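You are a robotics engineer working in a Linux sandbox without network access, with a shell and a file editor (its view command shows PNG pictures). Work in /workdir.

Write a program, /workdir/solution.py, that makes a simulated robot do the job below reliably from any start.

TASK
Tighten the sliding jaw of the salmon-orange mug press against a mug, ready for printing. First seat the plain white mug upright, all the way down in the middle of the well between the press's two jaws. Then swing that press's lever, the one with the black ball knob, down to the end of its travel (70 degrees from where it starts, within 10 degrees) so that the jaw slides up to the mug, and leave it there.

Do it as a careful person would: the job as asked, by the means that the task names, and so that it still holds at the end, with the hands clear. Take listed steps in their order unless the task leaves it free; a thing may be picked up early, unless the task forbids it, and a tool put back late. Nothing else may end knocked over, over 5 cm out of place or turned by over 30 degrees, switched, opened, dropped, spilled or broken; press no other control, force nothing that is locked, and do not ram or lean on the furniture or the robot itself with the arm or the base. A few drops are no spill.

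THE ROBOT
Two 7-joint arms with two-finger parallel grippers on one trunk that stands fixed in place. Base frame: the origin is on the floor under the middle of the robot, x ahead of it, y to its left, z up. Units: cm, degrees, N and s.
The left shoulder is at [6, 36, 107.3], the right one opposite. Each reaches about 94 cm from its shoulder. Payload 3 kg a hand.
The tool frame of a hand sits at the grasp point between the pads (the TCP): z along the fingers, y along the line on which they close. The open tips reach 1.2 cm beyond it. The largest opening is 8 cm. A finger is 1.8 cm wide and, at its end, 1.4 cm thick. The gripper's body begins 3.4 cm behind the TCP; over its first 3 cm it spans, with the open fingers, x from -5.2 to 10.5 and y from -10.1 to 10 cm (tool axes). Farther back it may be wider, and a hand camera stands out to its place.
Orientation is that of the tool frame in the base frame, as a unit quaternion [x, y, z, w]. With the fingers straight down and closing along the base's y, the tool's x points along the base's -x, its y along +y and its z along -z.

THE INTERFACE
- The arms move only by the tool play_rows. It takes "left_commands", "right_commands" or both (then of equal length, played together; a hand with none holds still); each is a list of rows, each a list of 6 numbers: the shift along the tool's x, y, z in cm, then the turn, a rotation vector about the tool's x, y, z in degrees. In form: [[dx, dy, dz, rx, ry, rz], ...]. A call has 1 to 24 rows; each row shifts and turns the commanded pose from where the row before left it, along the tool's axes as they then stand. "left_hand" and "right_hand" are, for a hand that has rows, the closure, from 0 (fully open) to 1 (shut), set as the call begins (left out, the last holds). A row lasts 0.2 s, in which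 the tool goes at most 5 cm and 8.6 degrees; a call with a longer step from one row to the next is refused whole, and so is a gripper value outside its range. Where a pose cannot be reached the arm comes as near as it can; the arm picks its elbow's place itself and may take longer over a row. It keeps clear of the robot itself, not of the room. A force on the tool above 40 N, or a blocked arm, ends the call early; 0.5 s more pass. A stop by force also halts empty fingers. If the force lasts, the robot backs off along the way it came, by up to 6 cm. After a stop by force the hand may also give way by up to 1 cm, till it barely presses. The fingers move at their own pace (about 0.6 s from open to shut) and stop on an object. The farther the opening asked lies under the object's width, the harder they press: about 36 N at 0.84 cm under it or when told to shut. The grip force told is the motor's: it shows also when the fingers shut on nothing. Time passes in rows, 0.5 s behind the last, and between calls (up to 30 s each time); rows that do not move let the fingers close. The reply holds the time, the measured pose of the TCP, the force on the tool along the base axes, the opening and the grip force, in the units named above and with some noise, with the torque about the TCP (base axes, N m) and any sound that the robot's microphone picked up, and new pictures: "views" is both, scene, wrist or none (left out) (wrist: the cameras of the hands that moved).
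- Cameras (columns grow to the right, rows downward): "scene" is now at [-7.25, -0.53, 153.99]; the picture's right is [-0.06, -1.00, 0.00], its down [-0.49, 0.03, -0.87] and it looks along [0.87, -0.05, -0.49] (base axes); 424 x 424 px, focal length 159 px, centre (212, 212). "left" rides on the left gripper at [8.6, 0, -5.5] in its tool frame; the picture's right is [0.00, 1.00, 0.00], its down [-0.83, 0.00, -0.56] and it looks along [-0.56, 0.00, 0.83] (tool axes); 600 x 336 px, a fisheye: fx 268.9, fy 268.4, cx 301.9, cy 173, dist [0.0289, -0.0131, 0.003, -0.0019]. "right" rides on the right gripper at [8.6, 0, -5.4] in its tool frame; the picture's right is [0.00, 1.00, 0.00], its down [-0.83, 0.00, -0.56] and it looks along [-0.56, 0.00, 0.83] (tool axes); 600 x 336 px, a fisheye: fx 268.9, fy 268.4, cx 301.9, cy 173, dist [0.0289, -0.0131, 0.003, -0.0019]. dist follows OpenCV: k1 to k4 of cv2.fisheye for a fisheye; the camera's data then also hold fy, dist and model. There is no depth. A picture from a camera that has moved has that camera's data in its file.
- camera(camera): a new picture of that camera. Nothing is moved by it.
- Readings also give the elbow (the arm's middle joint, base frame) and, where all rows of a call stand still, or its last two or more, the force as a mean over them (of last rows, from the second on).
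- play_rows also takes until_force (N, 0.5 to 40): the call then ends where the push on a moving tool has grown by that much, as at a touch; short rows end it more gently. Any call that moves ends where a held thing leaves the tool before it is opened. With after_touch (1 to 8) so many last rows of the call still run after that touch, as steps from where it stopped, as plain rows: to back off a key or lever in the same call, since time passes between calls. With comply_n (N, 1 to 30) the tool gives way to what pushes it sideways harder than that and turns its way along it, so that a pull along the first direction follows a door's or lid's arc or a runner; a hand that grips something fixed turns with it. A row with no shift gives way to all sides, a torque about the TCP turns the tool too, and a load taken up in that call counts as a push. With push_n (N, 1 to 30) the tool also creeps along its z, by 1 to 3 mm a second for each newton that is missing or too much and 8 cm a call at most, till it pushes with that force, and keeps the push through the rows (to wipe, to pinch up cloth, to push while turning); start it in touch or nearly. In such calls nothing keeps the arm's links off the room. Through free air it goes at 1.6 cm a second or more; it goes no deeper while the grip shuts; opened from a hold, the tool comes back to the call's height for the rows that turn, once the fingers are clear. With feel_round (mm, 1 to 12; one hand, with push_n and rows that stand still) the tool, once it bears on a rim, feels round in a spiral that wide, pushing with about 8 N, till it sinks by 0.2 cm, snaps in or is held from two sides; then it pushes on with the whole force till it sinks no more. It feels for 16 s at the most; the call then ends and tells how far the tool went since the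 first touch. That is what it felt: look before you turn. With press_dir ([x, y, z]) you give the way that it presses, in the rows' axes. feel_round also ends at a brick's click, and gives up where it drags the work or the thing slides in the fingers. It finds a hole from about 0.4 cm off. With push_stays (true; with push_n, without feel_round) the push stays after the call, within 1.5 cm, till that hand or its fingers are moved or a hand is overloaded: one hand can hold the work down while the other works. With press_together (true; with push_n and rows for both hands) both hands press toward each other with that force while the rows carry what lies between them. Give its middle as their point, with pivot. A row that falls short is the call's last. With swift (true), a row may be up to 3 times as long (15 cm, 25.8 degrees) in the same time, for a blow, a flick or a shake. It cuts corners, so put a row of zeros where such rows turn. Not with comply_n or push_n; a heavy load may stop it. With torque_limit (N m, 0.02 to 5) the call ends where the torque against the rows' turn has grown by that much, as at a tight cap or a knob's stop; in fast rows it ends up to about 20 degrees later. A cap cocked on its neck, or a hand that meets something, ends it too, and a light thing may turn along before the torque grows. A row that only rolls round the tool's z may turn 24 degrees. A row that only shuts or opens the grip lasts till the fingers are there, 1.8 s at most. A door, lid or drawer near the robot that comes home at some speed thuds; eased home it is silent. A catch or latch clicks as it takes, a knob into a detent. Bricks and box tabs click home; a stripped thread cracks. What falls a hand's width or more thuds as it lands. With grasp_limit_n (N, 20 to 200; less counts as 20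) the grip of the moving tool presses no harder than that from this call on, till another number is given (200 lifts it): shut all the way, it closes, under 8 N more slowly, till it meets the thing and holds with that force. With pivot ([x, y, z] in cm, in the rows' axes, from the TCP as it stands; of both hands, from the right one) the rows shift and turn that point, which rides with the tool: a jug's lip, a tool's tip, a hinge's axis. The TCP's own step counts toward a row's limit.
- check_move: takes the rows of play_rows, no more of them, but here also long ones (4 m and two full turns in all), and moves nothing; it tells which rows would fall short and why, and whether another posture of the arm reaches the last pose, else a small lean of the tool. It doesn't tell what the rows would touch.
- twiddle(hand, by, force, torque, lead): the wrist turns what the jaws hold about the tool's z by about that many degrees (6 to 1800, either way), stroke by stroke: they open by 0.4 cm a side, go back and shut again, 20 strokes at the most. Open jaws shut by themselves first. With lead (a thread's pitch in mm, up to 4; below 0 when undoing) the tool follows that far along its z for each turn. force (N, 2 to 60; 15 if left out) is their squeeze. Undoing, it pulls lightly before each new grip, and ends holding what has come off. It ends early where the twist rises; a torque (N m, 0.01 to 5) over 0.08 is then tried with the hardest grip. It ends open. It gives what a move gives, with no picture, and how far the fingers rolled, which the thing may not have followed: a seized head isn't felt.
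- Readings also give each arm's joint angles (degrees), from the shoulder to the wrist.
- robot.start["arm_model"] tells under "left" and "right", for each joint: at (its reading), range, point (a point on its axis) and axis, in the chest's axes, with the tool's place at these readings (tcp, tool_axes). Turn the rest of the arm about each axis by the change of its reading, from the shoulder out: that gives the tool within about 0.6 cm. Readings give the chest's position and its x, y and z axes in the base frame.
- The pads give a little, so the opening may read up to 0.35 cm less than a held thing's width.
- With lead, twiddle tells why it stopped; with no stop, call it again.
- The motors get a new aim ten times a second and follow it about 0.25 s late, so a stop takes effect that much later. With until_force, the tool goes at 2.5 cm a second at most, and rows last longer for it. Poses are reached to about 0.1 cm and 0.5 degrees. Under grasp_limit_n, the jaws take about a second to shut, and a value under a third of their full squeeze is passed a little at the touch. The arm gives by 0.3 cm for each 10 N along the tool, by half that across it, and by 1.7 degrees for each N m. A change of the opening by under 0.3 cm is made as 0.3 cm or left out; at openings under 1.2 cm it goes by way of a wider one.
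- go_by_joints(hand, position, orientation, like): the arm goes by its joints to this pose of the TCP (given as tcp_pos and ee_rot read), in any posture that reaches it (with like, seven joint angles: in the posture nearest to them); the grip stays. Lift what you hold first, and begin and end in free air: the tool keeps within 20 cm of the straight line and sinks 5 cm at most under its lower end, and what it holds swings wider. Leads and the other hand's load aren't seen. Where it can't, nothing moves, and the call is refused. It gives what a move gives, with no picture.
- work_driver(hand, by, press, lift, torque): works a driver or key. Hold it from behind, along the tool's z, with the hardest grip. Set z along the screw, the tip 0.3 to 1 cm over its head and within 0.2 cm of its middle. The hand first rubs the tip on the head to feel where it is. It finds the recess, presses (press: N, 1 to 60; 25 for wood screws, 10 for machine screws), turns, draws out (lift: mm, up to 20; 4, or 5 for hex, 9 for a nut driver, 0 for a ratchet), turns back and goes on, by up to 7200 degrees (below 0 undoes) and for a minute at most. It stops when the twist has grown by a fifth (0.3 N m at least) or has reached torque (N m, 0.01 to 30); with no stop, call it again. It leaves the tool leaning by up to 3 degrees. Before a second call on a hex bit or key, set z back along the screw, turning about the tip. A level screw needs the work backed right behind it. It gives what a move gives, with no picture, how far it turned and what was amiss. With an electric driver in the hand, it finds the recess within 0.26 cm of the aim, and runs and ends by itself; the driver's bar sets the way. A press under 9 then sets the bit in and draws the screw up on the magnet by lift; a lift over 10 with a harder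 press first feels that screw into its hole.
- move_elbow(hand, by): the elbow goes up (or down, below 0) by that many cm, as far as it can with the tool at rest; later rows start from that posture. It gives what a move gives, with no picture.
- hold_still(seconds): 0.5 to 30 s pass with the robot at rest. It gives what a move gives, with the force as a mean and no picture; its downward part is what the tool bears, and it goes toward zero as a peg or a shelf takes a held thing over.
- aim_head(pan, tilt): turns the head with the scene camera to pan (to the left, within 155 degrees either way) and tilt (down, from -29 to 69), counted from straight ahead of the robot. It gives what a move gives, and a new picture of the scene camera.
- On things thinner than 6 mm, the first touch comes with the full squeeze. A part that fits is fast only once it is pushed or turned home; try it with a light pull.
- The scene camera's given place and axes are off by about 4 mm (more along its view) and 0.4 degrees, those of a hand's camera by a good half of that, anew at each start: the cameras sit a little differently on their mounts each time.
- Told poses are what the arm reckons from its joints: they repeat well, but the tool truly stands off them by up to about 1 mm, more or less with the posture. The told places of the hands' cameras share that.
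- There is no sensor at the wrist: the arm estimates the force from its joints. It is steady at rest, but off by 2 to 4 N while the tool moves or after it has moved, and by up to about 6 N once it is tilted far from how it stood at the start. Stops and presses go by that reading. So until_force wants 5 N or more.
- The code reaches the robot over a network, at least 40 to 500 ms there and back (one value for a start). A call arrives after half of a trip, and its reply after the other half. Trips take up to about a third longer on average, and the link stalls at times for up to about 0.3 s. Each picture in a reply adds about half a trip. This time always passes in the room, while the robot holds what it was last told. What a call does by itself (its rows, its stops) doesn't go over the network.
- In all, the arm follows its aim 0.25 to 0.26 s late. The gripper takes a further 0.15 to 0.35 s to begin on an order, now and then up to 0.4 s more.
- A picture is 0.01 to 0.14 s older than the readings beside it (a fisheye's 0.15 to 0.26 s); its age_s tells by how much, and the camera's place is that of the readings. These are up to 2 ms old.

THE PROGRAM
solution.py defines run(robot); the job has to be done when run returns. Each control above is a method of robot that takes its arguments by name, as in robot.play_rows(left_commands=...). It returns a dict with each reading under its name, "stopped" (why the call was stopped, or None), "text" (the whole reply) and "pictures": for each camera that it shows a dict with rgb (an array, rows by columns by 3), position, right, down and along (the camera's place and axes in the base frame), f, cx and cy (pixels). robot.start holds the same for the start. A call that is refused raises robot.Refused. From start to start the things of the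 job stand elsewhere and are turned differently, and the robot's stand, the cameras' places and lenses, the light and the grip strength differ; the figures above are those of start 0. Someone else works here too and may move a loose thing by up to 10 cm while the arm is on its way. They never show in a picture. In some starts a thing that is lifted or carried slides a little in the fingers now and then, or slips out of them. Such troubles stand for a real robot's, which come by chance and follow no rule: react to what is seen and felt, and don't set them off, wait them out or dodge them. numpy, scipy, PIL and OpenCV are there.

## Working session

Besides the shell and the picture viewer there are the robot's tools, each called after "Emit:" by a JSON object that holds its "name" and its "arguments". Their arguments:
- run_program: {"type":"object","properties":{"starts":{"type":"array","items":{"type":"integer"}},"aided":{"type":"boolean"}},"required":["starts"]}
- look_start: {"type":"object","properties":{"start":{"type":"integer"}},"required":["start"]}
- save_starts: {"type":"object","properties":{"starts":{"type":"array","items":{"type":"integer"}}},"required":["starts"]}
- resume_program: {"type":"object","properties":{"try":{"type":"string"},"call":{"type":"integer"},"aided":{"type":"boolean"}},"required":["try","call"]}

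Start 0 reads:
time_s: 0.0
left_tcp_pos: [47.54, 9.67, 130.03]
left_ee_rot: [-0.001, 1.0, 0.001, 0.001]
left_force: [0.0, 0.0, 0.0]
left_wrist_torque: [0.0, 0.0, 0.0]
left_finger_gap: 8.0
left_grip_force: 0.1
left_joint angles: [25.5, -10.1, 6.0, 96.1, 0.9, 93.9, 31.6]
left_elbow: [7.89, 34.1, 139.79]
right_tcp_pos: [54.89, -35.59, 135.72]
right_ee_rot: [-0.001, 1.0, 0.0, 0.0]
right_force: [0.0, 0.0, 0.0]
right_wrist_torque: [0.0, 0.0, 0.0]
right_finger_gap: 8.0
right_grip_force: 0.1
right_joint angles: [0.5, -6.6, 0.0, 83.4, 0.0, 103.2, 0.4]
right_elbow: [10.59, -35.99, 139.6]
chest position: [0.01, -0.0, 107.29]
chest axes: [[1.0, 0.0, 0.0], [0.0, 1.0, 0.0], [0.0, 0.0, 1.0]]
head pan, tilt: [-3.3, 29.5]
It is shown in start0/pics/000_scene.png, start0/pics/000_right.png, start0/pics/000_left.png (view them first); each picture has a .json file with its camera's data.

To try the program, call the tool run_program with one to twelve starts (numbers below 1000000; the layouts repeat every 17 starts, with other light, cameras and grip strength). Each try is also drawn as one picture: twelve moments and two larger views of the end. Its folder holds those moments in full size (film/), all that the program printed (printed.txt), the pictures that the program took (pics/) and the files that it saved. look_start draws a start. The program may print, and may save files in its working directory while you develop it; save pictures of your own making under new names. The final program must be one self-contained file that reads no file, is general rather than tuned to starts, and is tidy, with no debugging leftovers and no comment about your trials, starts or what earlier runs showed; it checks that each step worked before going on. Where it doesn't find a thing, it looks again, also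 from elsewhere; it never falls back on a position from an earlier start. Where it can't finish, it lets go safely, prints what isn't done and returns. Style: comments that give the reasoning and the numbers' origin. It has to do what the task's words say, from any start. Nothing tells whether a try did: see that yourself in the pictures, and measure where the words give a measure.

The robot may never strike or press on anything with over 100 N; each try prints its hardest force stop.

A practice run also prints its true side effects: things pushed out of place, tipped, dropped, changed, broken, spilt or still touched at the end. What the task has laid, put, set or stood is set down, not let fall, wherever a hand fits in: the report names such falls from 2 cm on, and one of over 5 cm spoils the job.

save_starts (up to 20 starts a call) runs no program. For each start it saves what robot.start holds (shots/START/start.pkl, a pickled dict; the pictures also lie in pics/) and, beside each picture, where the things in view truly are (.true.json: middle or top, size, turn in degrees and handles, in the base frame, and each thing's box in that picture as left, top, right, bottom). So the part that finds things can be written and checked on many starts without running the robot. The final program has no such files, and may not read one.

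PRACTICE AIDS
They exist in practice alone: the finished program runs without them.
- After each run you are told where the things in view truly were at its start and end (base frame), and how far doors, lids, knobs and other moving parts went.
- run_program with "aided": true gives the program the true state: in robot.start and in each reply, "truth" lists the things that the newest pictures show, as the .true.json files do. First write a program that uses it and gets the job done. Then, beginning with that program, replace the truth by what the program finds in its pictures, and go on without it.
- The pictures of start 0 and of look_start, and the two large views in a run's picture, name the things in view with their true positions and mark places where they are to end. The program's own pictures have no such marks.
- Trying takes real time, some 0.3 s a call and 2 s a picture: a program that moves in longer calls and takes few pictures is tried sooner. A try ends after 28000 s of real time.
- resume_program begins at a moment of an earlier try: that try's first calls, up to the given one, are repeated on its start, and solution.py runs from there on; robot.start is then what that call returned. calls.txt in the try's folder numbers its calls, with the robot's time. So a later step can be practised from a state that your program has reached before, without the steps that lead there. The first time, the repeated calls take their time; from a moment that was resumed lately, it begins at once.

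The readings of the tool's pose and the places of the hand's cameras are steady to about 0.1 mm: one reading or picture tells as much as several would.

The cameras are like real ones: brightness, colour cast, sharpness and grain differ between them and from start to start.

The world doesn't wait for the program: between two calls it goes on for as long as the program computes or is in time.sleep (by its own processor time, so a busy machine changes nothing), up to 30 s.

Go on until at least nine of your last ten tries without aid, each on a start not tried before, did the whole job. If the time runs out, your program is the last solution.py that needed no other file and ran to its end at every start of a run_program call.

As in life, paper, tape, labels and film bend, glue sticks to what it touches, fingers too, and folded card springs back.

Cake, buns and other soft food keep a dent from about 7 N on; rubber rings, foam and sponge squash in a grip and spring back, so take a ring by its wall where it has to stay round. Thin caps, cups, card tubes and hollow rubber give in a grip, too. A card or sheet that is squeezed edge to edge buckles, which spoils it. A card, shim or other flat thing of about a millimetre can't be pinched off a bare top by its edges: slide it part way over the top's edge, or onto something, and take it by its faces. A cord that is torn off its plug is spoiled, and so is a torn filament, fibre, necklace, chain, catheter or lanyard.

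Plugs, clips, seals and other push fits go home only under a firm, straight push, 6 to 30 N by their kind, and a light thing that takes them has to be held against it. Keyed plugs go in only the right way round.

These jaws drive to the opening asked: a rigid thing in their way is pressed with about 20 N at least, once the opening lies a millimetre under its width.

```bash
cd /workdir; ls -laR . | head -50; cat start0/pics/*.json; nproc; free -g; python3 -c "import cv2, scipy, numpy; print(cv2.__version__, scipy.__version__, numpy.__version__)"; pip list 2>/dev/null
```

```text
.:
total 16
drwxr-xr-x  4 agent agent 4096 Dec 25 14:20 .
drwxr-xr-x 22 root  root  4096 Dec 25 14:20 ..
drwxr-xr-x  2 agent agent 4096 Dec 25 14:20 pics
drwxr-xr-x  3 agent agent 4096 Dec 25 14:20 start0

./pics:
total 8
drwxr-xr-x 2 agent agent 4096 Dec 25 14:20 .
drwxr-xr-x 4 agent agent 4096 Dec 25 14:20 ..

./start0:
total 12
drwxr-xr-x 3 agent agent 4096 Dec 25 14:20 .
drwxr-xr-x 4 agent agent 4096 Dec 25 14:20 ..
drwxr-xr-x 2 agent agent 4096 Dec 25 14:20 pics

./start0/pics:
total 824
drwxr-xr-x 2 agent agent   4096 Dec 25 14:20 .
drwxr-xr-x 3 agent agent   4096 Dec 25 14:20 ..
-rw-r--r-- 1 agent agent    266 Jan  1  1970 000_left.json
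-rw-r--r-- 1 agent agent 246576 Jan  1  1970 000_left.png
-rw-r--r-- 1 agent agent    270 Jan  1  1970 000_right.json
-rw-r--r-- 1 agent agent 278141 Jan  1  1970 000_right.png
-rw-r--r-- 1 agent agent    196 Jan  1  1970 000_scene.json
-rw-r--r-- 1 agent agent 291367 Jan  1  1970 000_scene.png
{"position": [38.98, 9.77, 135.42], "right": [-0.001, 1.0, -0.0001], "down": [0.8265, 0.0008, 0.563], "along": [0.563, 0.0005, -0.8265], "f": 268.9, "cx": 301.9, "cy": 173.0, "fy": 268.4, "dist": [0.0289, -0.0131, 0.003, -0.0019], "model": "fisheye", "age_s": 0.174}{"position": [46.4, -35.55, 141.22], "right": [-0.001, 1.0, -0.0013], "down": [0.8274, 0.0016, 0.5616], "along": [0.5616, -0.0006, -0.8274], "f": 268.9, "cx": 301.9, "cy": 173.0, "fy": 268.4, "dist": [0.0289, -0.0131, 0.003, -0.0019], "model": "fisheye", "age_s": 0.214}{"position": [-7.25, -0.53, 153.99], "right": [-0.0582, -0.9983, 0.0], "down": [-0.491, 0.0286, -0.8707], "along": [0.8692, -0.0507, -0.4918], "f": 159.4, "cx": 212.0, "cy": 212.0, "age_s": 0.049}2
               total        used        free      shared  buff/cache   available
Mem:               3           0           3           0           0           3
Swap:              0           0           0
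4.12.0 1.16.1 2.3.5
```

View /workdir/start0/pics/000_scene.png

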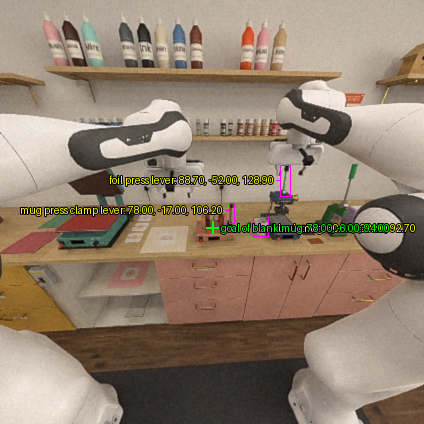

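View /workdir/start0/pics/000_right.png

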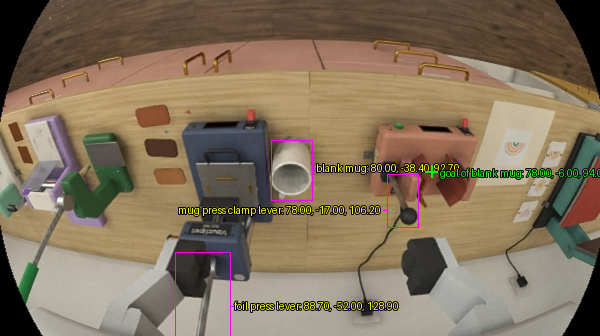

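View /workdir/start0/pics/000_left.png

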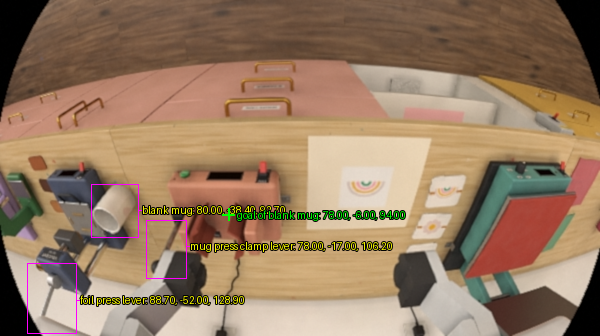

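Emit:
{"name": "save_starts", "arguments": {"starts": [0,1,2,3,4,5,6,7,8,9,10,11,12,13,14,15,16]}}

```text
shots/0: start.pkl, pics/000_scene.true.json, pics/000_right.true.json, pics/000_left.true.json
shots/1: start.pkl, pics/000_scene.true.json, pics/000_right.true.json, pics/000_left.true.json
shots/2: start.pkl, pics/000_scene.true.json, pics/000_right.true.json, pics/000_left.true.json
shots/3: start.pkl, pics/000_scene.true.json, pics/000_right.true.json, pics/000_left.true.json
shots/4: start.pkl, pics/000_scene.true.json, pics/000_right.true.json, pics/000_left.true.json
shots/5: start.pkl, pics/000_scene.true.json, pics/000_right.true.json, pics/000_left.true.json
shots/6: start.pkl, pics/000_scene.true.json, pics/000_right.true.json, pics/000_left.true.json
shots/7: start.pkl, pics/000_scene.true.json, pics/000_right.true.json, pics/000_left.true.json
shots/8: start.pkl, pics/000_scene.true.json, pics/000_right.true.json, pics/000_left.true.json
shots/9: start.pkl, pics/000_scene.true.json, pics/000_right.true.json, pics/000_left.true.json
shots/10: start.pkl, pics/000_scene.true.json, pics/000_right.true.json, pics/000_left.true.json
shots/11: start.pkl, pics/000_scene.true.json, pics/000_right.true.json, pics/000_left.true.json
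shots/12: start.pkl, pics/000_scene.true.json, pics/000_right.true.json, pics/000_left.true.json
shots/13: start.pkl, pics/000_scene.true.json, pics/000_right.true.json, pics/000_left.true.json
shots/14: start.pkl, pics/000_scene.true.json, pics/000_right.true.json, pics/000_left.true.json
shots/15: start.pkl, pics/000_scene.true.json, pics/000_right.true.json, pics/000_left.true.json
shots/16: start.pkl, pics/000_scene.true.json, pics/000_right.true.json, pics/000_left.true.json
```

```bash
cd /workdir; ls shots/0 shots/0/pics; cat shots/0/pics/*.true.json; python3 -c "
import pickle
d=pickle.load(open('shots/0/start.pkl','rb'))
for k,v in d.items():
    if k=='pictures':
        for c,p in v.items(): print(c,{a:(b if a!='rgb' else b.shape) for a,b in p.items()})
    else: print(k,repr(v))
"
```

```text
shots/0:
pics
start.pkl

shots/0/pics:
000_left.json
000_left.png
000_left.true.json
000_right.json
000_right.png
000_right.true.json
000_scene.json
000_scene.png
000_scene.true.json
{"time_s": 0.0, "things": [{"name": "blank mug", "centre": [80.0, -38.4, 92.7], "size": [11.9, 8.2, 9.5], "yaw": -20.0, "tilt": 0, "foot_top_z": [88.0, 97.5], "handles": [[84.9, -40.2, 93.4]], "box": [91, 184, 138, 237]}, {"name": "mug press well", "top": [78.0, -6.0, 94.0], "size": [8.6, 8.6], "yaw": -90.0}, {"name": "mug press clamp lever", "centre": [78.0, -17.0, 106.2], "handles": [[78.0, -17.0, 108.5]], "moves": "turns", "axis": [0.0, -1.0, 0.0], "pivot": [78.0, -17.0, 96.5], "now": 0.0, "shut_open": [0.0, 70.0], "box": [146, 220, 186, 278]}, {"name": "foil press lever", "centre": [88.7, -52.0, 128.9], "handles": [[89.1, -52.0, 131.2]], "moves": "turns", "axis": [0.0, -1.0, 0.0], "pivot": [86.0, -52.0, 113.5], "now": -0.0, "shut_open": [0.0, 80.0], "box": [27, 263, 76, 333]}]}{"time_s":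 0.0, "things": [{"name": "blank mug", "centre": [80.0, -38.4, 92.7], "size": [11.9, 8.2, 9.5], "yaw": -20.0, "tilt": 0, "foot_top_z": [88.0, 97.5], "handles": [[84.9, -40.2, 93.4]], "box": [271, 140, 312, 200]}, {"name": "mug press well", "top": [78.0, -6.0, 94.0], "size": [8.6, 8.6], "yaw": -90.0}, {"name": "mug press clamp lever", "centre": [78.0, -17.0, 106.2], "handles": [[78.0, -17.0, 108.5]], "moves": "turns", "axis": [0.0, -1.0, 0.0], "pivot": [78.0, -17.0, 96.5], "now": 0.0, "shut_open": [0.0, 70.0], "box": [387, 174, 418, 227]}, {"name": "foil press lever", "centre": [88.7, -52.0, 128.9], "handles": [[89.1, -52.0, 131.2]], "moves": "turns", "axis": [0.0, -1.0, 0.0], "pivot": [86.0, -52.0, 113.5], "now": -0.0, "shut_open": [0.0, 80.0], "box": [175, 252, 230, 357]}]}{"time_s": 0.0, "things": [{"name": "blank mug", "centre": [80.0, -38.4, 92.7], "size": [11.9, 8.2, 9.5], "yaw": -20.0, "tilt": 0, "foot_top_z": [88.0, 97.5], "handles": [[84.9, -40.2, 93.4]], "box": [253, 217, 268, 236]}, {"name": "mug press well", "top": [78.0, -6.0, 94.0], "size": [8.6, 8.6], "yaw": -90.0}, {"name": "mug press clamp lever", "centre": [78.0, -17.0, 106.2], "handles": [[78.0, -17.0, 108.5]], "moves": "turns", "axis": [0.0, -1.0, 0.0], "pivot": [78.0, -17.0, 96.5], "now": 0.0, "shut_open": [0.0, 70.0], "box": [229, 203, 234, 223]}, {"name": "foil press lever", "centre": [88.7, -52.0, 128.9], "handles": [[89.1, -52.0, 131.2]], "moves": "turns", "axis": [0.0, -1.0, 0.0], "pivot": [86.0, -52.0, 113.5], "now": -0.0, "shut_open": [0.0, 80.0], "box": [280, 165, 290, 196]}]}stopped None
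text 'time_s: 0.0\nleft_tcp_pos: [47.54, 9.67, 130.03]\nleft_ee_rot: [-0.001, 1.0, 0.001, 0.001]\nleft_force: [0.0, 0.0, 0.0]\nleft_wrist_torque: [0.0, 0.0, 0.0]\nleft_finger_gap: 8.0\nleft_grip_force: 0.1\nleft_joint angles: [25.5, -10.1, 6.0, 96.1, 0.9, 93.9, 31.6]\nleft_elbow: [7.89, 34.1, 139.79]\nright_tcp_pos: [54.89, -35.59, 135.72]\nright_ee_rot: [-0.001, 1.0, 0.0, 0.0]\nright_force: [0.0, 0.0, 0.0]\nright_wrist_torque: [0.0, 0.0, 0.0]\nright_finger_gap: 8.0\nright_grip_force: 0.1\nright_joint angles: [0.5, -6.6, 0.0, 83.4, 0.0, 103.2, 0.4]\nright_elbow: [10.59, -35.99, 139.6]\nchest position: [0.01, -0.0, 107.29]\nchest axes: [[1.0, 0.0, 0.0], [0.0, 1.0, 0.0], [0.0, 0.0, 1.0]]\nhead pan, tilt: [-3.3, 29.5]'
time_s 0.0
left_tcp_pos [47.54, 9.67, 130.03]
left_ee_rot [-0.001, 1.0, 0.001, 0.001]
left_force [0.0, 0.0, 0.0]
left_wrist_torque [0.0, 0.0, 0.0]
left_finger_gap 8.0
left_grip_force 0.1
left_joint angles [25.5, -10.1, 6.0, 96.1, 0.9, 93.9, 31.6]
left_elbow [7.89, 34.1, 139.79]
right_tcp_pos [54.89, -35.59, 135.72]
right_ee_rot [-0.001, 1.0, 0.0, 0.0]
right_force [0.0, 0.0, 0.0]
right_wrist_torque [0.0, 0.0, 0.0]
right_finger_gap 8.0
right_grip_force 0.1
right_joint angles [0.5, -6.6, 0.0, 83.4, 0.0, 103.2, 0.4]
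right_elbow [10.59, -35.99, 139.6]
chest position [0.01, -0.0, 107.29]
chest axes [[1.0, 0.0, 0.0], [0.0, 1.0, 0.0], [0.0, 0.0, 1.0]]
head pan, tilt [-3.3, 29.5]
scene {'position': array([ -7.25,  -0.53, 153.99]), 'right': array([-0.0582, -0.9983,  0.    ]), 'down': array([-0.491 ,  0.0286, -0.8707]), 'along': array([ 0.8692, -0.0507, -0.4918]), 'f': 159.4, 'cx': 212.0, 'cy': 212.0, 'age_s': 0.049, 'rgb': (424, 424, 3)}
right {'position': array([ 46.4 , -35.55, 141.22]), 'right': array([-0.001 ,  1.    , -0.0013]), 'down': array([0.8274, 0.0016, 0.5616]), 'along': array([ 5.616e-01, -6.000e-04, -8.274e-01]), 'f': 268.9, 'cx': 301.9, 'cy': 173.0, 'fy': 268.4, 'dist': array([ 0.0289, -0.0131,  0.003 , -0.0019]), 'model': 'fisheye', 'age_s': 0.214, 'rgb': (336, 600, 3)}
left {'position': array([ 38.98,   9.77, 135.42]), 'right': array([-1.e-03,  1.e+00, -1.e-04]), 'down': array([8.265e-01, 8.000e-04, 5.630e-01]), 'along': array([ 5.630e-01,  5.000e-04, -8.265e-01]), 'f': 268.9, 'cx': 301.9, 'cy': 173.0, 'fy': 268.4, 'dist': array([ 0.0289, -0.0131,  0.003 , -0.0019]), 'model': 'fisheye', 'age_s': 0.174, 'rgb': (336, 600, 3)}
arm_model {'left': {'at': [25.51, -10.09, 6.05, 96.11, 0.95, 93.88, 31.58], 'range': [[-164.0, 164.0], [-99.0, 99.0], [-164.0, 164.0], [6.0, 174.0], [-164.0, 164.0], [-33.0, 179.0], [-209.0, 119.0]], 'point': [[6.0, 36.0, 0.0], [6.0, 36.0, 0.0], [1.0, 38.38, 31.11], [7.92, 34.12, 32.55], [40.01, 14.25, 43.4], [40.01, 14.25, 43.4], [47.53, 9.66, 32.71]], 'axis': [[0.0, 0.0, -1.0], [0.4306, 0.9025, 0.0], [0.1581, -0.0754, -0.9845], [0.5218, 0.8529, 0.0184], [-0.8504, 0.5217, -0.0683], [0.5228, 0.8524, 0.0019], [-0.0016, -0.0012, 1.0]], 'slides': [False, False, False, False, False, False, False], 'tcp': [47.55, 9.68, 22.71], 'tool_axes': [[-1.0, -0.001, -0.0016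], [-0.001, 1.0, 0.0012], [0.0016, 0.0012, -1.0]]}, 'right': {'at': [0.5, -6.6, -0.02, 83.42, 0.0, 103.18, 0.4], 'range': [[-164.0, 164.0], [-99.0, 99.0], [-164.0, 164.0], [6.0, 174.0], [-164.0, 164.0], [-33.0, 179.0], [-209.0, 119.0]], 'point': [[6.0, -36.0, 0.0], [6.0, -36.0, 0.0], [2.37, -36.03, 31.39], [10.56, -35.96, 32.34], [46.07, -35.67, 49.13], [46.07, -35.67, 49.13], [54.87, -35.59, 38.43]], 'axis': [[0.0, 0.0, 1.0], [-0.0088, 1.0, 0.0], [-0.1149, -0.001, 0.9934], [-0.0084, 1.0, 0.0], [0.9736, 0.0082, 0.228], [-0.0084, 1.0, 0.0001], [0.0001, 0.0001, -1.0]], 'slides': [False, False, False, False, False, False, False], 'tcp': [54.87, -35.59, 28.43], 'tool_axes': [[-1.0, -0.0013, -0.0001], [-0.0013, 1.0, 0.0001], [0.0001, 0.0001, -1.0]]}}
```

```bash
cd /workdir; cat > t0.py <<'E'
import pickle, json, glob
for s in range(17):
    d=pickle.load(open(f'shots/{s}/start.pkl','rb'))
    T={}
    for c in ['scene','left','right']:
        for t in json.load(open(f'shots/{s}/pics/000_{c}.true.json'))['things']:
            T[t['name']]=t
    print(s,'L',d['left_tcp_pos'],'R',d['right_tcp_pos'],d['chest position'],d['head pan, tilt'], d['left_ee_rot'], d['right_ee_rot'])
    for n,t in T.items():
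        print('    ',{k:v for k,v in t.items() if k not in('box','moves')})
E
python3 t0.py
python3 -c "
from PIL import Image
for c,(w,h),n in [('scene',(424,424),4),('left',(600,336),3),('right',(600,336),3)]:
    im=Image.new('RGB',(w*n,h*((17+n-1)//n)))
    for s in range(17):
        im.paste(Image.open(f'shots/{s}/pics/000_{c}.png'),((s%n)*w,(s//n)*h))
    im.save(f'pics/all_{c}.png')
"
```

```text
0 L [47.54, 9.67, 130.03] R [54.89, -35.59, 135.72] [0.01, -0.0, 107.29] [-3.3, 29.5] [-0.001, 1.0, 0.001, 0.001] [-0.001, 1.0, 0.0, 0.0]
     {'name': 'blank mug', 'centre': [80.0, -38.4, 92.7], 'size': [11.9, 8.2, 9.5], 'yaw': -20.0, 'tilt': 0, 'foot_top_z': [88.0, 97.5], 'handles': [[84.9, -40.2, 93.4]]}
     {'name': 'mug press well', 'top': [78.0, -6.0, 94.0], 'size': [8.6, 8.6], 'yaw': -90.0}
     {'name': 'mug press clamp lever', 'centre': [78.0, -17.0, 106.2], 'handles': [[78.0, -17.0, 108.5]], 'axis': [0.0, -1.0, 0.0], 'pivot': [78.0, -17.0, 96.5], 'now': 0.0, 'shut_open': [0.0, 70.0]}
     {'name': 'foil press lever', 'centre': [88.7, -52.0, 128.9], 'handles': [[89.1, -52.0, 131.2]], 'axis': [0.0, -1.0, 0.0], 'pivot': [86.0, -52.0, 113.5], 'now': -0.0, 'shut_open': [0.0, 80.0]}
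1 L [51.52, 9.84, 127.17] R [52.27, -30.36, 126.95] [-0.0, 0.01, 107.29] [-9.8, 34.9] [0.0, 1.0, 0.0, 0.0] [0.0, 1.0, 0.0, 0.0]
     {'name': 'blank mug', 'centre': [70.7, -29.5, 92.7], 'size': [11.9, 8.2, 9.5], 'yaw': -133.0, 'tilt': 0, 'foot_top_z': [88.0, 97.5], 'handles': [[67.1, -33.3, 93.4]]}
     {'name': 'mug press well', 'top': [68.0, -1.0, 94.0], 'size': [8.6, 8.6], 'yaw': -90.0}
     {'name': 'mug press clamp lever', 'centre': [68.0, -12.0, 106.2], 'handles': [[68.0, -12.0, 108.5]], 'axis': [0.0, -1.0, 0.0], 'pivot': [68.0, -12.0, 96.5], 'now': 0.0, 'shut_open': [0.0, 70.0]}
     {'name': 'foil press lever', 'centre': [78.7, -47.0, 128.9], 'handles': [[79.1, -47.0, 131.2]], 'axis': [0.0, -1.0, 0.0], 'pivot': [76.0, -47.0, 113.5], 'now': -0.0, 'shut_open': [0.0, 80.0]}
     {'name': 'foil press ram', 'centre': [73.0, -47.0, 102.9], 'axis': [0.0, 0.0, -1.0], 'now': -0.0, 'shut_open': [-0.1, 5.1]}
     {'name': 'mug press power switch', 'centre': [58.0, 7.0, 90.5], 'handles': [[57.4, 7.0, 90.2]], 'axis': [0.0, 1.0, 0.0], 'pivot': [59.1, 7.0, 91.0], 'now': -25.0, 'shut_open': [-25.0, 25.0]}
     {'name': 'mug press jaw', 'centre': [68.0, -7.7, 98.3], 'axis': [0.0, 1.0, 0.0], 'now': 0.0, 'shut_open': [-0.1, 2.3]}
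     {'name': 'foil press power switch', 'centre': [57.5, -41.0, 90.3], 'handles': [[56.9, -41.0, 90.0]], 'axis': [0.0, 1.0, 0.0], 'pivot': [58.6, -41.0, 90.8], 'now': -25.0, 'shut_open': [-25.0, 25.0]}
     {'name': 'foil press table', 'centre': [71.9, -47.0, 94.2], 'handles': [[62.5, -47.0, 95.5]], 'axis': [-1.0, 0.0, 0.0], 'now': 0.0, 'shut_open': [0.0, 10.0]}
     {'name': 'mug press start button', 'centre': [59.1, -10.0, 91.0], 'handles': [[58.7, -10.0, 91.0]], 'axis': [1.0, 0.0, 0.0], 'now': -0.0, 'shut_open': [0.0, 0.4]}
2 L [40.35, -7.69, 128.21] R [37.77, -47.65, 135.33] [0.01, 0.01, 107.3] [-44.6, 34.5] [0.0, 1.0, 0.0, 0.0] [0.0, 1.0, 0.0, 0.0]
     {'name': 'blank mug', 'centre': [27.0, -72.0, 92.7], 'size': [11.9, 8.2, 9.5], 'yaw': 159.0, 'tilt': 0, 'foot_top_z': [88.0, 97.5], 'handles': [[22.1, -70.1, 93.4]]}
     {'name': 'mug press well', 'top': [50.9, -52.3, 94.0], 'size': [8.6, 8.6], 'yaw': -135.0}
     {'name': 'mug press clamp lever', 'centre': [43.1, -60.1, 106.2], 'handles': [[43.1, -60.1, 108.5]], 'axis': [-0.71, -0.71, 0.0], 'pivot': [43.1, -60.1, 96.5], 'now': 0.0, 'shut_open': [0.0, 70.0]}
     {'name': 'mug press jaw', 'centre': [46.2, -57.1, 98.3], 'axis': [0.71, 0.71, 0.0], 'now': 0.0, 'shut_open': [-0.1, 2.3]}
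     {'name': 'mug press start button', 'centre': [38.2, -52.4, 91.0], 'handles': [[38.0, -52.1, 91.0]], 'axis': [0.71, -0.71, 0.0], 'now': -0.0, 'shut_open': [0.0, 0.4]}
3 L [46.91, 12.35, 130.73] R [49.65, -30.46, 131.86] [-0.01, 0.01, 107.29] [4.2, 43.1] [0.0, 1.0, 0.0, 0.0] [-0.001, 1.0, 0.0, -0.001]
     {'name': 'blank mug', 'centre': [79.4, -20.3, 92.7], 'size': [11.9, 8.2, 9.5], 'yaw': -152.0, 'tilt': 0, 'foot_top_z': [88.0, 97.5], 'handles': [[74.7, -22.8, 93.4]]}
     {'name': 'mug press well', 'top': [78.0, -1.0, 94.0], 'size': [8.6, 8.6], 'yaw': -90.0}
     {'name': 'mug press clamp lever', 'centre': [78.0, -12.0, 106.2], 'handles': [[78.0, -12.0, 108.5]], 'axis': [0.0, -1.0, 0.0], 'pivot': [78.0, -12.0, 96.5], 'now': 0.0, 'shut_open': [0.0, 70.0]}
     {'name': 'foil press lever', 'centre': [88.7, -47.0, 128.9], 'handles': [[89.1, -47.0, 131.2]], 'axis': [0.0, -1.0, 0.0], 'pivot': [86.0, -47.0, 113.5], 'now': -0.0, 'shut_open': [0.0, 80.0]}
4 L [52.25, 21.5, 128.09] R [48.24, -22.83, 127.47] [0.01, -0.0, 107.3] [-13.2, 32.6] [0.0, 1.0, 0.0, 0.0] [-0.001, 1.0, 0.0, -0.001]
     {'name': 'blank mug', 'centre': [77.3, -21.8, 92.7], 'size': [11.9, 8.2, 9.5], 'yaw': -70.0, 'tilt': 0, 'foot_top_z': [88.0, 97.5], 'handles': [[79.1, -26.7, 93.4]]}
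     {'name': 'mug press well', 'top': [73.0, 4.0, 94.0], 'size': [8.6, 8.6], 'yaw': -90.0}
     {'name': 'mug press clamp lever', 'centre': [73.0, -7.0, 106.2], 'handles': [[73.0, -7.0, 108.5]], 'axis': [0.0, -1.0, 0.0], 'pivot': [73.0, -7.0, 96.5], 'now': 0.0, 'shut_open': [0.0, 70.0]}
     {'name': 'mug press power switch', 'centre': [63.0, 12.0, 90.5], 'handles': [[62.4, 12.0, 90.2]], 'axis': [0.0, 1.0, 0.0], 'pivot': [64.1, 12.0, 91.0], 'now': -25.0, 'shut_open': [-25.0, 25.0]}
     {'name': 'foil press lever', 'centre': [83.7, -42.0, 128.9], 'handles': [[84.1, -42.0, 131.2]], 'axis': [0.0, -1.0, 0.0], 'pivot': [81.0, -42.0, 113.5], 'now': -0.0, 'shut_open': [0.0, 80.0]}
     {'name': 'foil press power switch', 'centre': [62.5, -36.0, 90.3], 'handles': [[61.9, -36.0, 90.0]], 'axis': [0.0, 1.0, 0.0], 'pivot': [63.6, -36.0, 90.8], 'now': -25.0, 'shut_open': [-25.0, 25.0]}
     {'name': 'foil press ram', 'centre': [78.0, -42.0, 102.9], 'axis': [0.0, 0.0, -1.0], 'now': -0.0, 'shut_open': [-0.1, 5.1]}
     {'name': 'mug press jaw', 'centre': [73.0, -2.7, 98.3], 'axis': [0.0, 1.0, 0.0], 'now': 0.0, 'shut_open': [-0.1, 2.3]}
     {'name': 'mug press start button', 'centre': [64.1, -5.0, 91.0], 'handles': [[63.7, -5.0, 91.0]], 'axis': [1.0, 0.0, 0.0], 'now': -0.0, 'shut_open': [0.0, 0.4]}
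5 L [41.09, -0.2, 134.91] R [36.88, -47.53, 132.69] [0.01, 0.0, 107.3] [-41.7, 33.0] [-0.001, 1.0, -0.001, 0.001] [0.0, 1.0, 0.0, -0.003]
     {'name': 'blank mug', 'centre': [37.9, -73.7, 92.7], 'size': [11.9, 8.2, 9.5], 'yaw': 16.0, 'tilt': 0, 'foot_top_z': [88.0, 97.5], 'handles': [[42.9, -72.3, 93.4]]}
     {'name': 'mug press well', 'top': [58.0, -52.3, 94.0], 'size': [8.6, 8.6], 'yaw': -135.0}
     {'name': 'mug press clamp lever', 'centre': [50.2, -60.1, 106.2], 'handles': [[50.2, -60.1, 108.5]], 'axis': [-0.71, -0.71, 0.0], 'pivot': [50.2, -60.1, 96.5], 'now': 0.0, 'shut_open': [0.0, 70.0]}
     {'name': 'mug press jaw', 'centre': [53.3, -57.1, 98.3], 'axis': [0.71, 0.71, 0.0], 'now': 0.0, 'shut_open': [-0.1, 2.3]}
     {'name': 'mug press start button', 'centre': [45.3, -52.4, 91.0], 'handles': [[45.0, -52.1, 91.0]], 'axis': [0.71, -0.71, 0.0], 'now': -0.0, 'shut_open': [0.0, 0.4]}
6 L [48.27, 4.99, 133.92] R [48.45, -28.79, 130.82] [0.01, 0.01, 107.3] [-5.2, 36.8] [0.0, 1.0, 0.0, 0.001] [0.0, 1.0, 0.0, 0.0]
     {'name': 'blank mug', 'centre': [61.9, -30.1, 92.7], 'size': [11.9, 8.2, 9.5], 'yaw': -125.0, 'tilt': 0, 'foot_top_z': [88.0, 97.5], 'handles': [[58.9, -34.4, 93.4]]}
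     {'name': 'mug press well', 'top': [68.0, -1.0, 94.0], 'size': [8.6, 8.6], 'yaw': -90.0}
     {'name': 'mug press clamp lever', 'centre': [68.0, -12.0, 106.2], 'handles': [[68.0, -12.0, 108.5]], 'axis': [0.0, -1.0, 0.0], 'pivot': [68.0, -12.0, 96.5], 'now': 0.0, 'shut_open': [0.0, 70.0]}
     {'name': 'foil press lever', 'centre': [78.7, -47.0, 128.9], 'handles': [[79.1, -47.0, 131.2]], 'axis': [0.0, -1.0, 0.0], 'pivot': [76.0, -47.0, 113.5], 'now': -0.0, 'shut_open': [0.0, 80.0]}
     {'name': 'foil press ram', 'centre': [73.0, -47.0, 102.9], 'axis': [0.0, 0.0, -1.0], 'now': -0.0, 'shut_open': [-0.1, 5.1]}
     {'name': 'mug press jaw', 'centre': [68.0, -7.7, 98.3], 'axis': [0.0, 1.0, 0.0], 'now': 0.0, 'shut_open': [-0.1, 2.3]}
     {'name': 'foil press power switch', 'centre': [57.5, -41.0, 90.3], 'handles': [[56.9, -41.0, 90.0]], 'axis': [0.0, 1.0, 0.0], 'pivot': [58.6, -41.0, 90.8], 'now': -25.0, 'shut_open': [-25.0, 25.0]}
     {'name': 'mug press power switch', 'centre': [58.0, 7.0, 90.5], 'handles': [[57.4, 7.0, 90.2]], 'axis': [0.0, 1.0, 0.0], 'pivot': [59.1, 7.0, 91.0], 'now': -25.0, 'shut_open': [-25.0, 25.0]}
7 L [41.0, -2.22, 134.69] R [39.6, -56.22, 129.8] [0.01, -0.01, 107.31] [-59.8, 24.7] [0.0, 1.0, 0.0, 0.0] [0.0, 1.0, 0.0, 0.0]
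     {'name': 'blank mug', 'centre': [31.8, -68.1, 92.7], 'size': [11.9, 8.2, 9.5], 'yaw': -56.0, 'tilt': 0, 'foot_top_z': [88.0, 97.5], 'handles': [[34.7, -72.4, 93.4]]}
     {'name': 'mug press well', 'top': [47.4, -55.9, 94.0], 'size': [8.6, 8.6], 'yaw': -135.0}
     {'name': 'mug press clamp lever', 'centre': [39.6, -63.6, 106.2], 'handles': [[39.6, -63.6, 108.5]], 'axis': [-0.71, -0.71, 0.0], 'pivot': [39.6, -63.6, 96.5], 'now': 0.0, 'shut_open': [0.0, 70.0]}
     {'name': 'mug press jaw', 'centre': [42.6, -60.6, 98.3], 'axis': [0.71, 0.71, 0.0], 'now': 0.0, 'shut_open': [-0.1, 2.3]}
     {'name': 'mug press start button', 'centre': [34.7, -55.9, 91.0], 'handles': [[34.4, -55.7, 91.0]], 'axis': [0.71, -0.71, 0.0], 'now': -0.0, 'shut_open': [0.0, 0.4]}
     {'name': 'mug press power switch', 'centre': [45.9, -43.1, 90.5], 'handles': [[45.5, -42.7, 90.2]], 'axis': [0.71, 0.71, 0.0], 'pivot': [46.7, -43.9, 91.0], 'now': -25.0, 'shut_open': [-25.0, 25.0]}
8 L [40.52, -6.73, 128.39] R [31.13, -47.78, 127.88] [0.01, 0.0, 107.3] [-53.0, 42.7] [0.0, 1.0, 0.001, 0.001] [0.001, 1.0, 0.0, 0.0]
     {'name': 'blank mug', 'centre': [19.4, -71.7, 92.7], 'size': [11.9, 8.2, 9.5], 'yaw': 103.0, 'tilt': 0, 'foot_top_z': [88.0, 97.5], 'handles': [[18.2, -66.6, 93.4]]}
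     {'name': 'mug press well', 'top': [43.8, -52.3, 94.0], 'size': [8.6, 8.6], 'yaw': -135.0}
     {'name': 'mug press clamp lever', 'centre': [36.0, -60.1, 106.2], 'handles': [[36.0, -60.1, 108.5]], 'axis': [-0.71, -0.71, 0.0], 'pivot': [36.0, -60.1, 96.5], 'now': 0.0, 'shut_open': [0.0, 70.0]}
     {'name': 'mug press jaw', 'centre': [39.1, -57.1, 98.3], 'axis': [0.71, 0.71, 0.0], 'now': 0.0, 'shut_open': [-0.1, 2.3]}
     {'name': 'mug press start button', 'centre': [31.2, -52.4, 91.0], 'handles': [[30.9, -52.1, 91.0]], 'axis': [0.71, -0.71, 0.0], 'now': -0.0, 'shut_open': [0.0, 0.4]}
     {'name': 'mug press power switch', 'centre': [42.4, -39.6, 90.5], 'handles': [[42.0, -39.2, 90.2]], 'axis': [0.71, 0.71, 0.0], 'pivot': [43.2, -40.4, 91.0], 'now': -25.0, 'shut_open': [-25.0, 25.0]}
9 L [41.04, -0.99, 130.98] R [40.12, -43.37, 132.73] [-0.01, 0.01, 107.32] [-30.2, 28.1] [0.0, 1.0, 0.0, 0.0] [-0.002, 1.0, 0.0, -0.001]
     {'name': 'blank mug', 'centre': [42.0, -66.1, 92.7], 'size': [11.9, 8.2, 9.5], 'yaw': -30.0, 'tilt': 0, 'foot_top_z': [88.0, 97.5], 'handles': [[46.5, -68.7, 93.4]]}
     {'name': 'mug press well', 'top': [58.0, -52.3, 94.0], 'size': [8.6, 8.6], 'yaw': -135.0}
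     {'name': 'mug press clamp lever', 'centre': [50.2, -60.1, 106.2], 'handles': [[50.2, -60.1, 108.5]], 'axis': [-0.71, -0.71, 0.0], 'pivot': [50.2, -60.1, 96.5], 'now': 0.0, 'shut_open': [0.0, 70.0]}
     {'name': 'mug press jaw', 'centre': [53.3, -57.1, 98.3], 'axis': [0.71, 0.71, 0.0], 'now': 0.0, 'shut_open': [-0.1, 2.3]}
     {'name': 'mug press start button', 'centre': [45.3, -52.4, 91.0], 'handles': [[45.0, -52.1, 91.0]], 'axis': [0.71, -0.71, 0.0], 'now': -0.0, 'shut_open': [0.0, 0.4]}
10 L [30.68, 46.49, 128.48] R [40.2, 7.85, 129.35] [-0.02, -0.03, 107.3] [38.1, 36.6] [0.0, 1.0, 0.0, 0.001] [0.0, 1.0, 0.0, 0.0]
     {'name': 'blank mug', 'centre': [67.2, 35.4, 92.7], 'size': [11.9, 8.2, 9.5], 'yaw': 88.0, 'tilt': 0, 'foot_top_z': [88.0, 97.5], 'handles': [[67.3, 40.7, 93.4]]}
     {'name': 'mug press well', 'top': [52.3, 50.9, 94.0], 'size': [8.6, 8.6], 'yaw': -45.0}
     {'name': 'mug press clamp lever', 'centre': [60.1, 43.1, 106.2], 'handles': [[60.1, 43.1, 108.5]], 'axis': [0.71, -0.71, 0.0], 'pivot': [60.1, 43.1, 96.5], 'now': 0.0, 'shut_open': [0.0, 70.0]}
     {'name': 'mug press power switch', 'centre': [39.6, 49.5, 90.5], 'handles': [[39.2, 49.1, 90.2]], 'axis': [-0.71, 0.71, 0.0], 'pivot': [40.4, 50.3, 91.0], 'now': -25.0, 'shut_open': [-25.0, 25.0]}
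     {'name': 'mug press jaw', 'centre': [57.1, 46.2, 98.3], 'axis': [-0.71, 0.71, 0.0], 'now': 0.0, 'shut_open': [-0.1, 2.3]}
     {'name': 'mug press start button', 'centre': [52.4, 38.2, 91.0], 'handles': [[52.1, 38.0, 91.0]], 'axis': [0.71, 0.71, 0.0], 'now': -0.0, 'shut_open': [0.0, 0.4]}
11 L [33.98, 49.08, 135.17] R [40.94, 2.71, 130.9] [-0.0, -0.01, 107.3] [36.0, 36.5] [-0.001, 1.0, 0.0, 0.0] [0.0, 1.0, 0.0, 0.0]
     {'name': 'blank mug', 'centre': [69.0, 31.5, 92.7], 'size': [11.9, 8.2, 9.5], 'yaw': 39.0, 'tilt': 0, 'foot_top_z': [88.0, 97.5], 'handles': [[73.0, 34.8, 93.4]]}
     {'name': 'mug press well', 'top': [55.9, 47.4, 94.0], 'size': [8.6, 8.6], 'yaw': -45.0}
     {'name': 'mug press clamp lever', 'centre': [63.6, 39.6, 106.2], 'handles': [[63.6, 39.6, 108.5]], 'axis': [0.71, -0.71, 0.0], 'pivot': [63.6, 39.6, 96.5], 'now': 0.0, 'shut_open': [0.0, 70.0]}
12 L [52.92, 12.78, 132.89] R [45.45, -34.13, 128.26] [0.01, 0.0, 107.31] [-13.7, 31.0] [0.0, 1.0, 0.0, 0.0] [0.002, 1.0, 0.001, -0.001]
     {'name': 'blank mug', 'centre': [73.4, -29.7, 92.7], 'size': [11.9, 8.2, 9.5], 'yaw': 95.0, 'tilt': 0, 'foot_top_z': [88.0, 97.5], 'handles': [[72.9, -24.5, 93.4]]}
     {'name': 'mug press well', 'top': [78.0, -6.0, 94.0], 'size': [8.6, 8.6], 'yaw': -90.0}
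     {'name': 'mug press clamp lever', 'centre': [78.0, -17.0, 106.2], 'handles': [[78.0, -17.0, 108.5]], 'axis': [0.0, -1.0, 0.0], 'pivot': [78.0, -17.0, 96.5], 'now': 0.0, 'shut_open': [0.0, 70.0]}
13 L [32.67, 44.9, 129.81] R [33.34, 4.1, 136.9] [-0.01, -0.0, 107.29] [71.4, 35.0] [0.001, 1.0, 0.0, 0.0] [0.0, 1.0, -0.001, -0.001]
     {'name': 'blank mug', 'centre': [18.8, 69.1, 92.7], 'size': [11.9, 8.2, 9.5], 'yaw': -78.0, 'tilt': 0, 'foot_top_z': [88.0, 97.5], 'handles': [[20.0, 64.0, 93.4]]}
     {'name': 'mug press well', 'top': [1.0, 73.0, 94.0], 'size': [8.6, 8.6], 'yaw': 0.0}
     {'name': 'mug press clamp lever', 'centre': [12.0, 73.0, 106.2], 'handles': [[12.0, 73.0, 108.5]], 'axis': [1.0, 0.0, 0.0], 'pivot': [12.0, 73.0, 96.5], 'now': 0.0, 'shut_open': [0.0, 70.0]}
     {'name': 'foil press lever', 'centre': [47.0, 83.7, 128.9], 'handles': [[47.0, 84.1, 131.2]], 'axis': [1.0, 0.0, 0.0], 'pivot': [47.0, 81.0, 113.5], 'now': -0.0, 'shut_open': [0.0, 80.0]}
     {'name': 'foil press power switch', 'centre': [41.0, 62.5, 90.3], 'handles': [[41.0, 61.9, 90.0]], 'axis': [-1.0, 0.0, 0.0], 'pivot': [41.0, 63.6, 90.8], 'now': -25.0, 'shut_open': [-25.0, 25.0]}
     {'name': 'foil press ram', 'centre': [47.0, 78.0, 102.9], 'axis': [0.0, 0.0, -1.0], 'now': -0.0, 'shut_open': [-0.1, 5.1]}
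14 L [34.92, 47.8, 131.1] R [40.89, 3.34, 134.46] [-0.0, 0.01, 107.3] [31.7, 37.4] [-0.001, 1.0, -0.001, 0.0] [-0.001, 1.0, 0.0, -0.001]
     {'name': 'blank mug', 'centre': [74.6, 38.6, 92.7], 'size': [11.9, 8.2, 9.5], 'yaw': 138.0, 'tilt': 0, 'foot_top_z': [88.0, 97.5], 'handles': [[70.7, 42.1, 93.4]]}
     {'name': 'mug press well', 'top': [52.3, 58.0, 94.0], 'size': [8.6, 8.6], 'yaw': -45.0}
     {'name': 'mug press clamp lever', 'centre': [60.1, 50.2, 106.2], 'handles': [[60.1, 50.2, 108.5]], 'axis': [0.71, -0.71, 0.0], 'pivot': [60.1, 50.2, 96.5], 'now': 0.0, 'shut_open': [0.0, 70.0]}
     {'name': 'mug press jaw', 'centre': [57.1, 53.3, 98.3], 'axis': [-0.71, 0.71, 0.0], 'now': 0.0, 'shut_open': [-0.1, 2.3]}
     {'name': 'mug press power switch', 'centre': [39.6, 56.5, 90.5], 'handles': [[39.2, 56.1, 90.2]], 'axis': [-0.71, 0.71, 0.0], 'pivot': [40.4, 57.3, 91.0], 'now': -25.0, 'shut_open': [-25.0, 25.0]}
     {'name': 'mug press start button', 'centre': [52.4, 45.3, 91.0], 'handles': [[52.1, 45.0, 91.0]], 'axis': [0.71, 0.71, 0.0], 'now': -0.0, 'shut_open': [0.0, 0.4]}
15 L [40.51, 6.8, 137.11] R [50.29, -37.12, 128.81] [0.0, 0.01, 107.3] [3.2, 31.1] [-0.001, 1.0, 0.001, 0.0] [-0.001, 1.0, 0.0, 0.0]
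     {'name': 'blank mug', 'centre': [76.3, -25.9, 92.7], 'size': [11.9, 8.2, 9.5], 'yaw': 104.0, 'tilt': 0, 'foot_top_z': [88.0, 97.5], 'handles': [[75.0, -20.8, 93.4]]}
     {'name': 'mug press well', 'top': [73.0, -1.0, 94.0], 'size': [8.6, 8.6], 'yaw': -90.0}
     {'name': 'mug press clamp lever', 'centre': [73.0, -12.0, 106.2], 'handles': [[73.0, -12.0, 108.5]], 'axis': [0.0, -1.0, 0.0], 'pivot': [73.0, -12.0, 96.5], 'now': 0.0, 'shut_open': [0.0, 70.0]}
     {'name': 'foil press lever', 'centre': [83.7, -47.0, 128.9], 'handles': [[84.1, -47.0, 131.2]], 'axis': [0.0, -1.0, 0.0], 'pivot': [81.0, -47.0, 113.5], 'now': -0.0, 'shut_open': [0.0, 80.0]}
     {'name': 'foil press ram', 'centre': [78.0, -47.0, 102.9], 'axis': [0.0, 0.0, -1.0], 'now': -0.0, 'shut_open': [-0.1, 5.1]}
     {'name': 'foil press power switch', 'centre': [62.5, -41.0, 90.3], 'handles': [[61.9, -41.0, 90.0]], 'axis': [0.0, 1.0, 0.0], 'pivot': [63.6, -41.0, 90.8], 'now': -25.0, 'shut_open': [-25.0, 25.0]}
     {'name': 'foil press table', 'centre': [76.9, -47.0, 94.2], 'handles': [[67.5, -47.0, 95.5]], 'axis': [-1.0, 0.0, 0.0], 'now': 0.0, 'shut_open': [0.0, 10.0]}
16 L [40.48, -6.7, 126.75] R [44.22, -46.19, 126.97] [0.01, 0.01, 107.3] [-51.4, 41.4] [0.0, 1.0, 0.0, 0.0] [0.0, 1.0, 0.0, 0.0]
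     {'name': 'blank mug', 'centre': [35.0, -62.3, 92.7], 'size': [11.9, 8.2, 9.5], 'yaw': -77.0, 'tilt': 0, 'foot_top_z': [88.0, 97.5], 'handles': [[36.2, -67.4, 93.4]]}
     {'name': 'mug press well', 'top': [50.9, -52.3, 94.0], 'size': [8.6, 8.6], 'yaw': -135.0}
     {'name': 'mug press clamp lever', 'centre': [43.1, -60.1, 106.2], 'handles': [[43.1, -60.1, 108.5]], 'axis': [-0.71, -0.71, 0.0], 'pivot': [43.1, -60.1, 96.5], 'now': 0.0, 'shut_open': [0.0, 70.0]}
     {'name': 'mug press jaw', 'centre': [46.2, -57.1, 98.3], 'axis': [0.71, 0.71, 0.0], 'now': 0.0, 'shut_open': [-0.1, 2.3]}
     {'name': 'mug press start button', 'centre': [38.2, -52.4, 91.0], 'handles': [[38.0, -52.1, 91.0]], 'axis': [0.71, -0.71, 0.0], 'now': -0.0, 'shut_open': [0.0, 0.4]}
     {'name': 'mug press power switch', 'centre': [49.5, -39.6, 90.5], 'handles': [[49.1, -39.2, 90.2]], 'axis': [0.71, 0.71, 0.0], 'pivot': [50.3, -40.4, 91.0], 'now': -25.0, 'shut_open': [-25.0, 25.0]}
```

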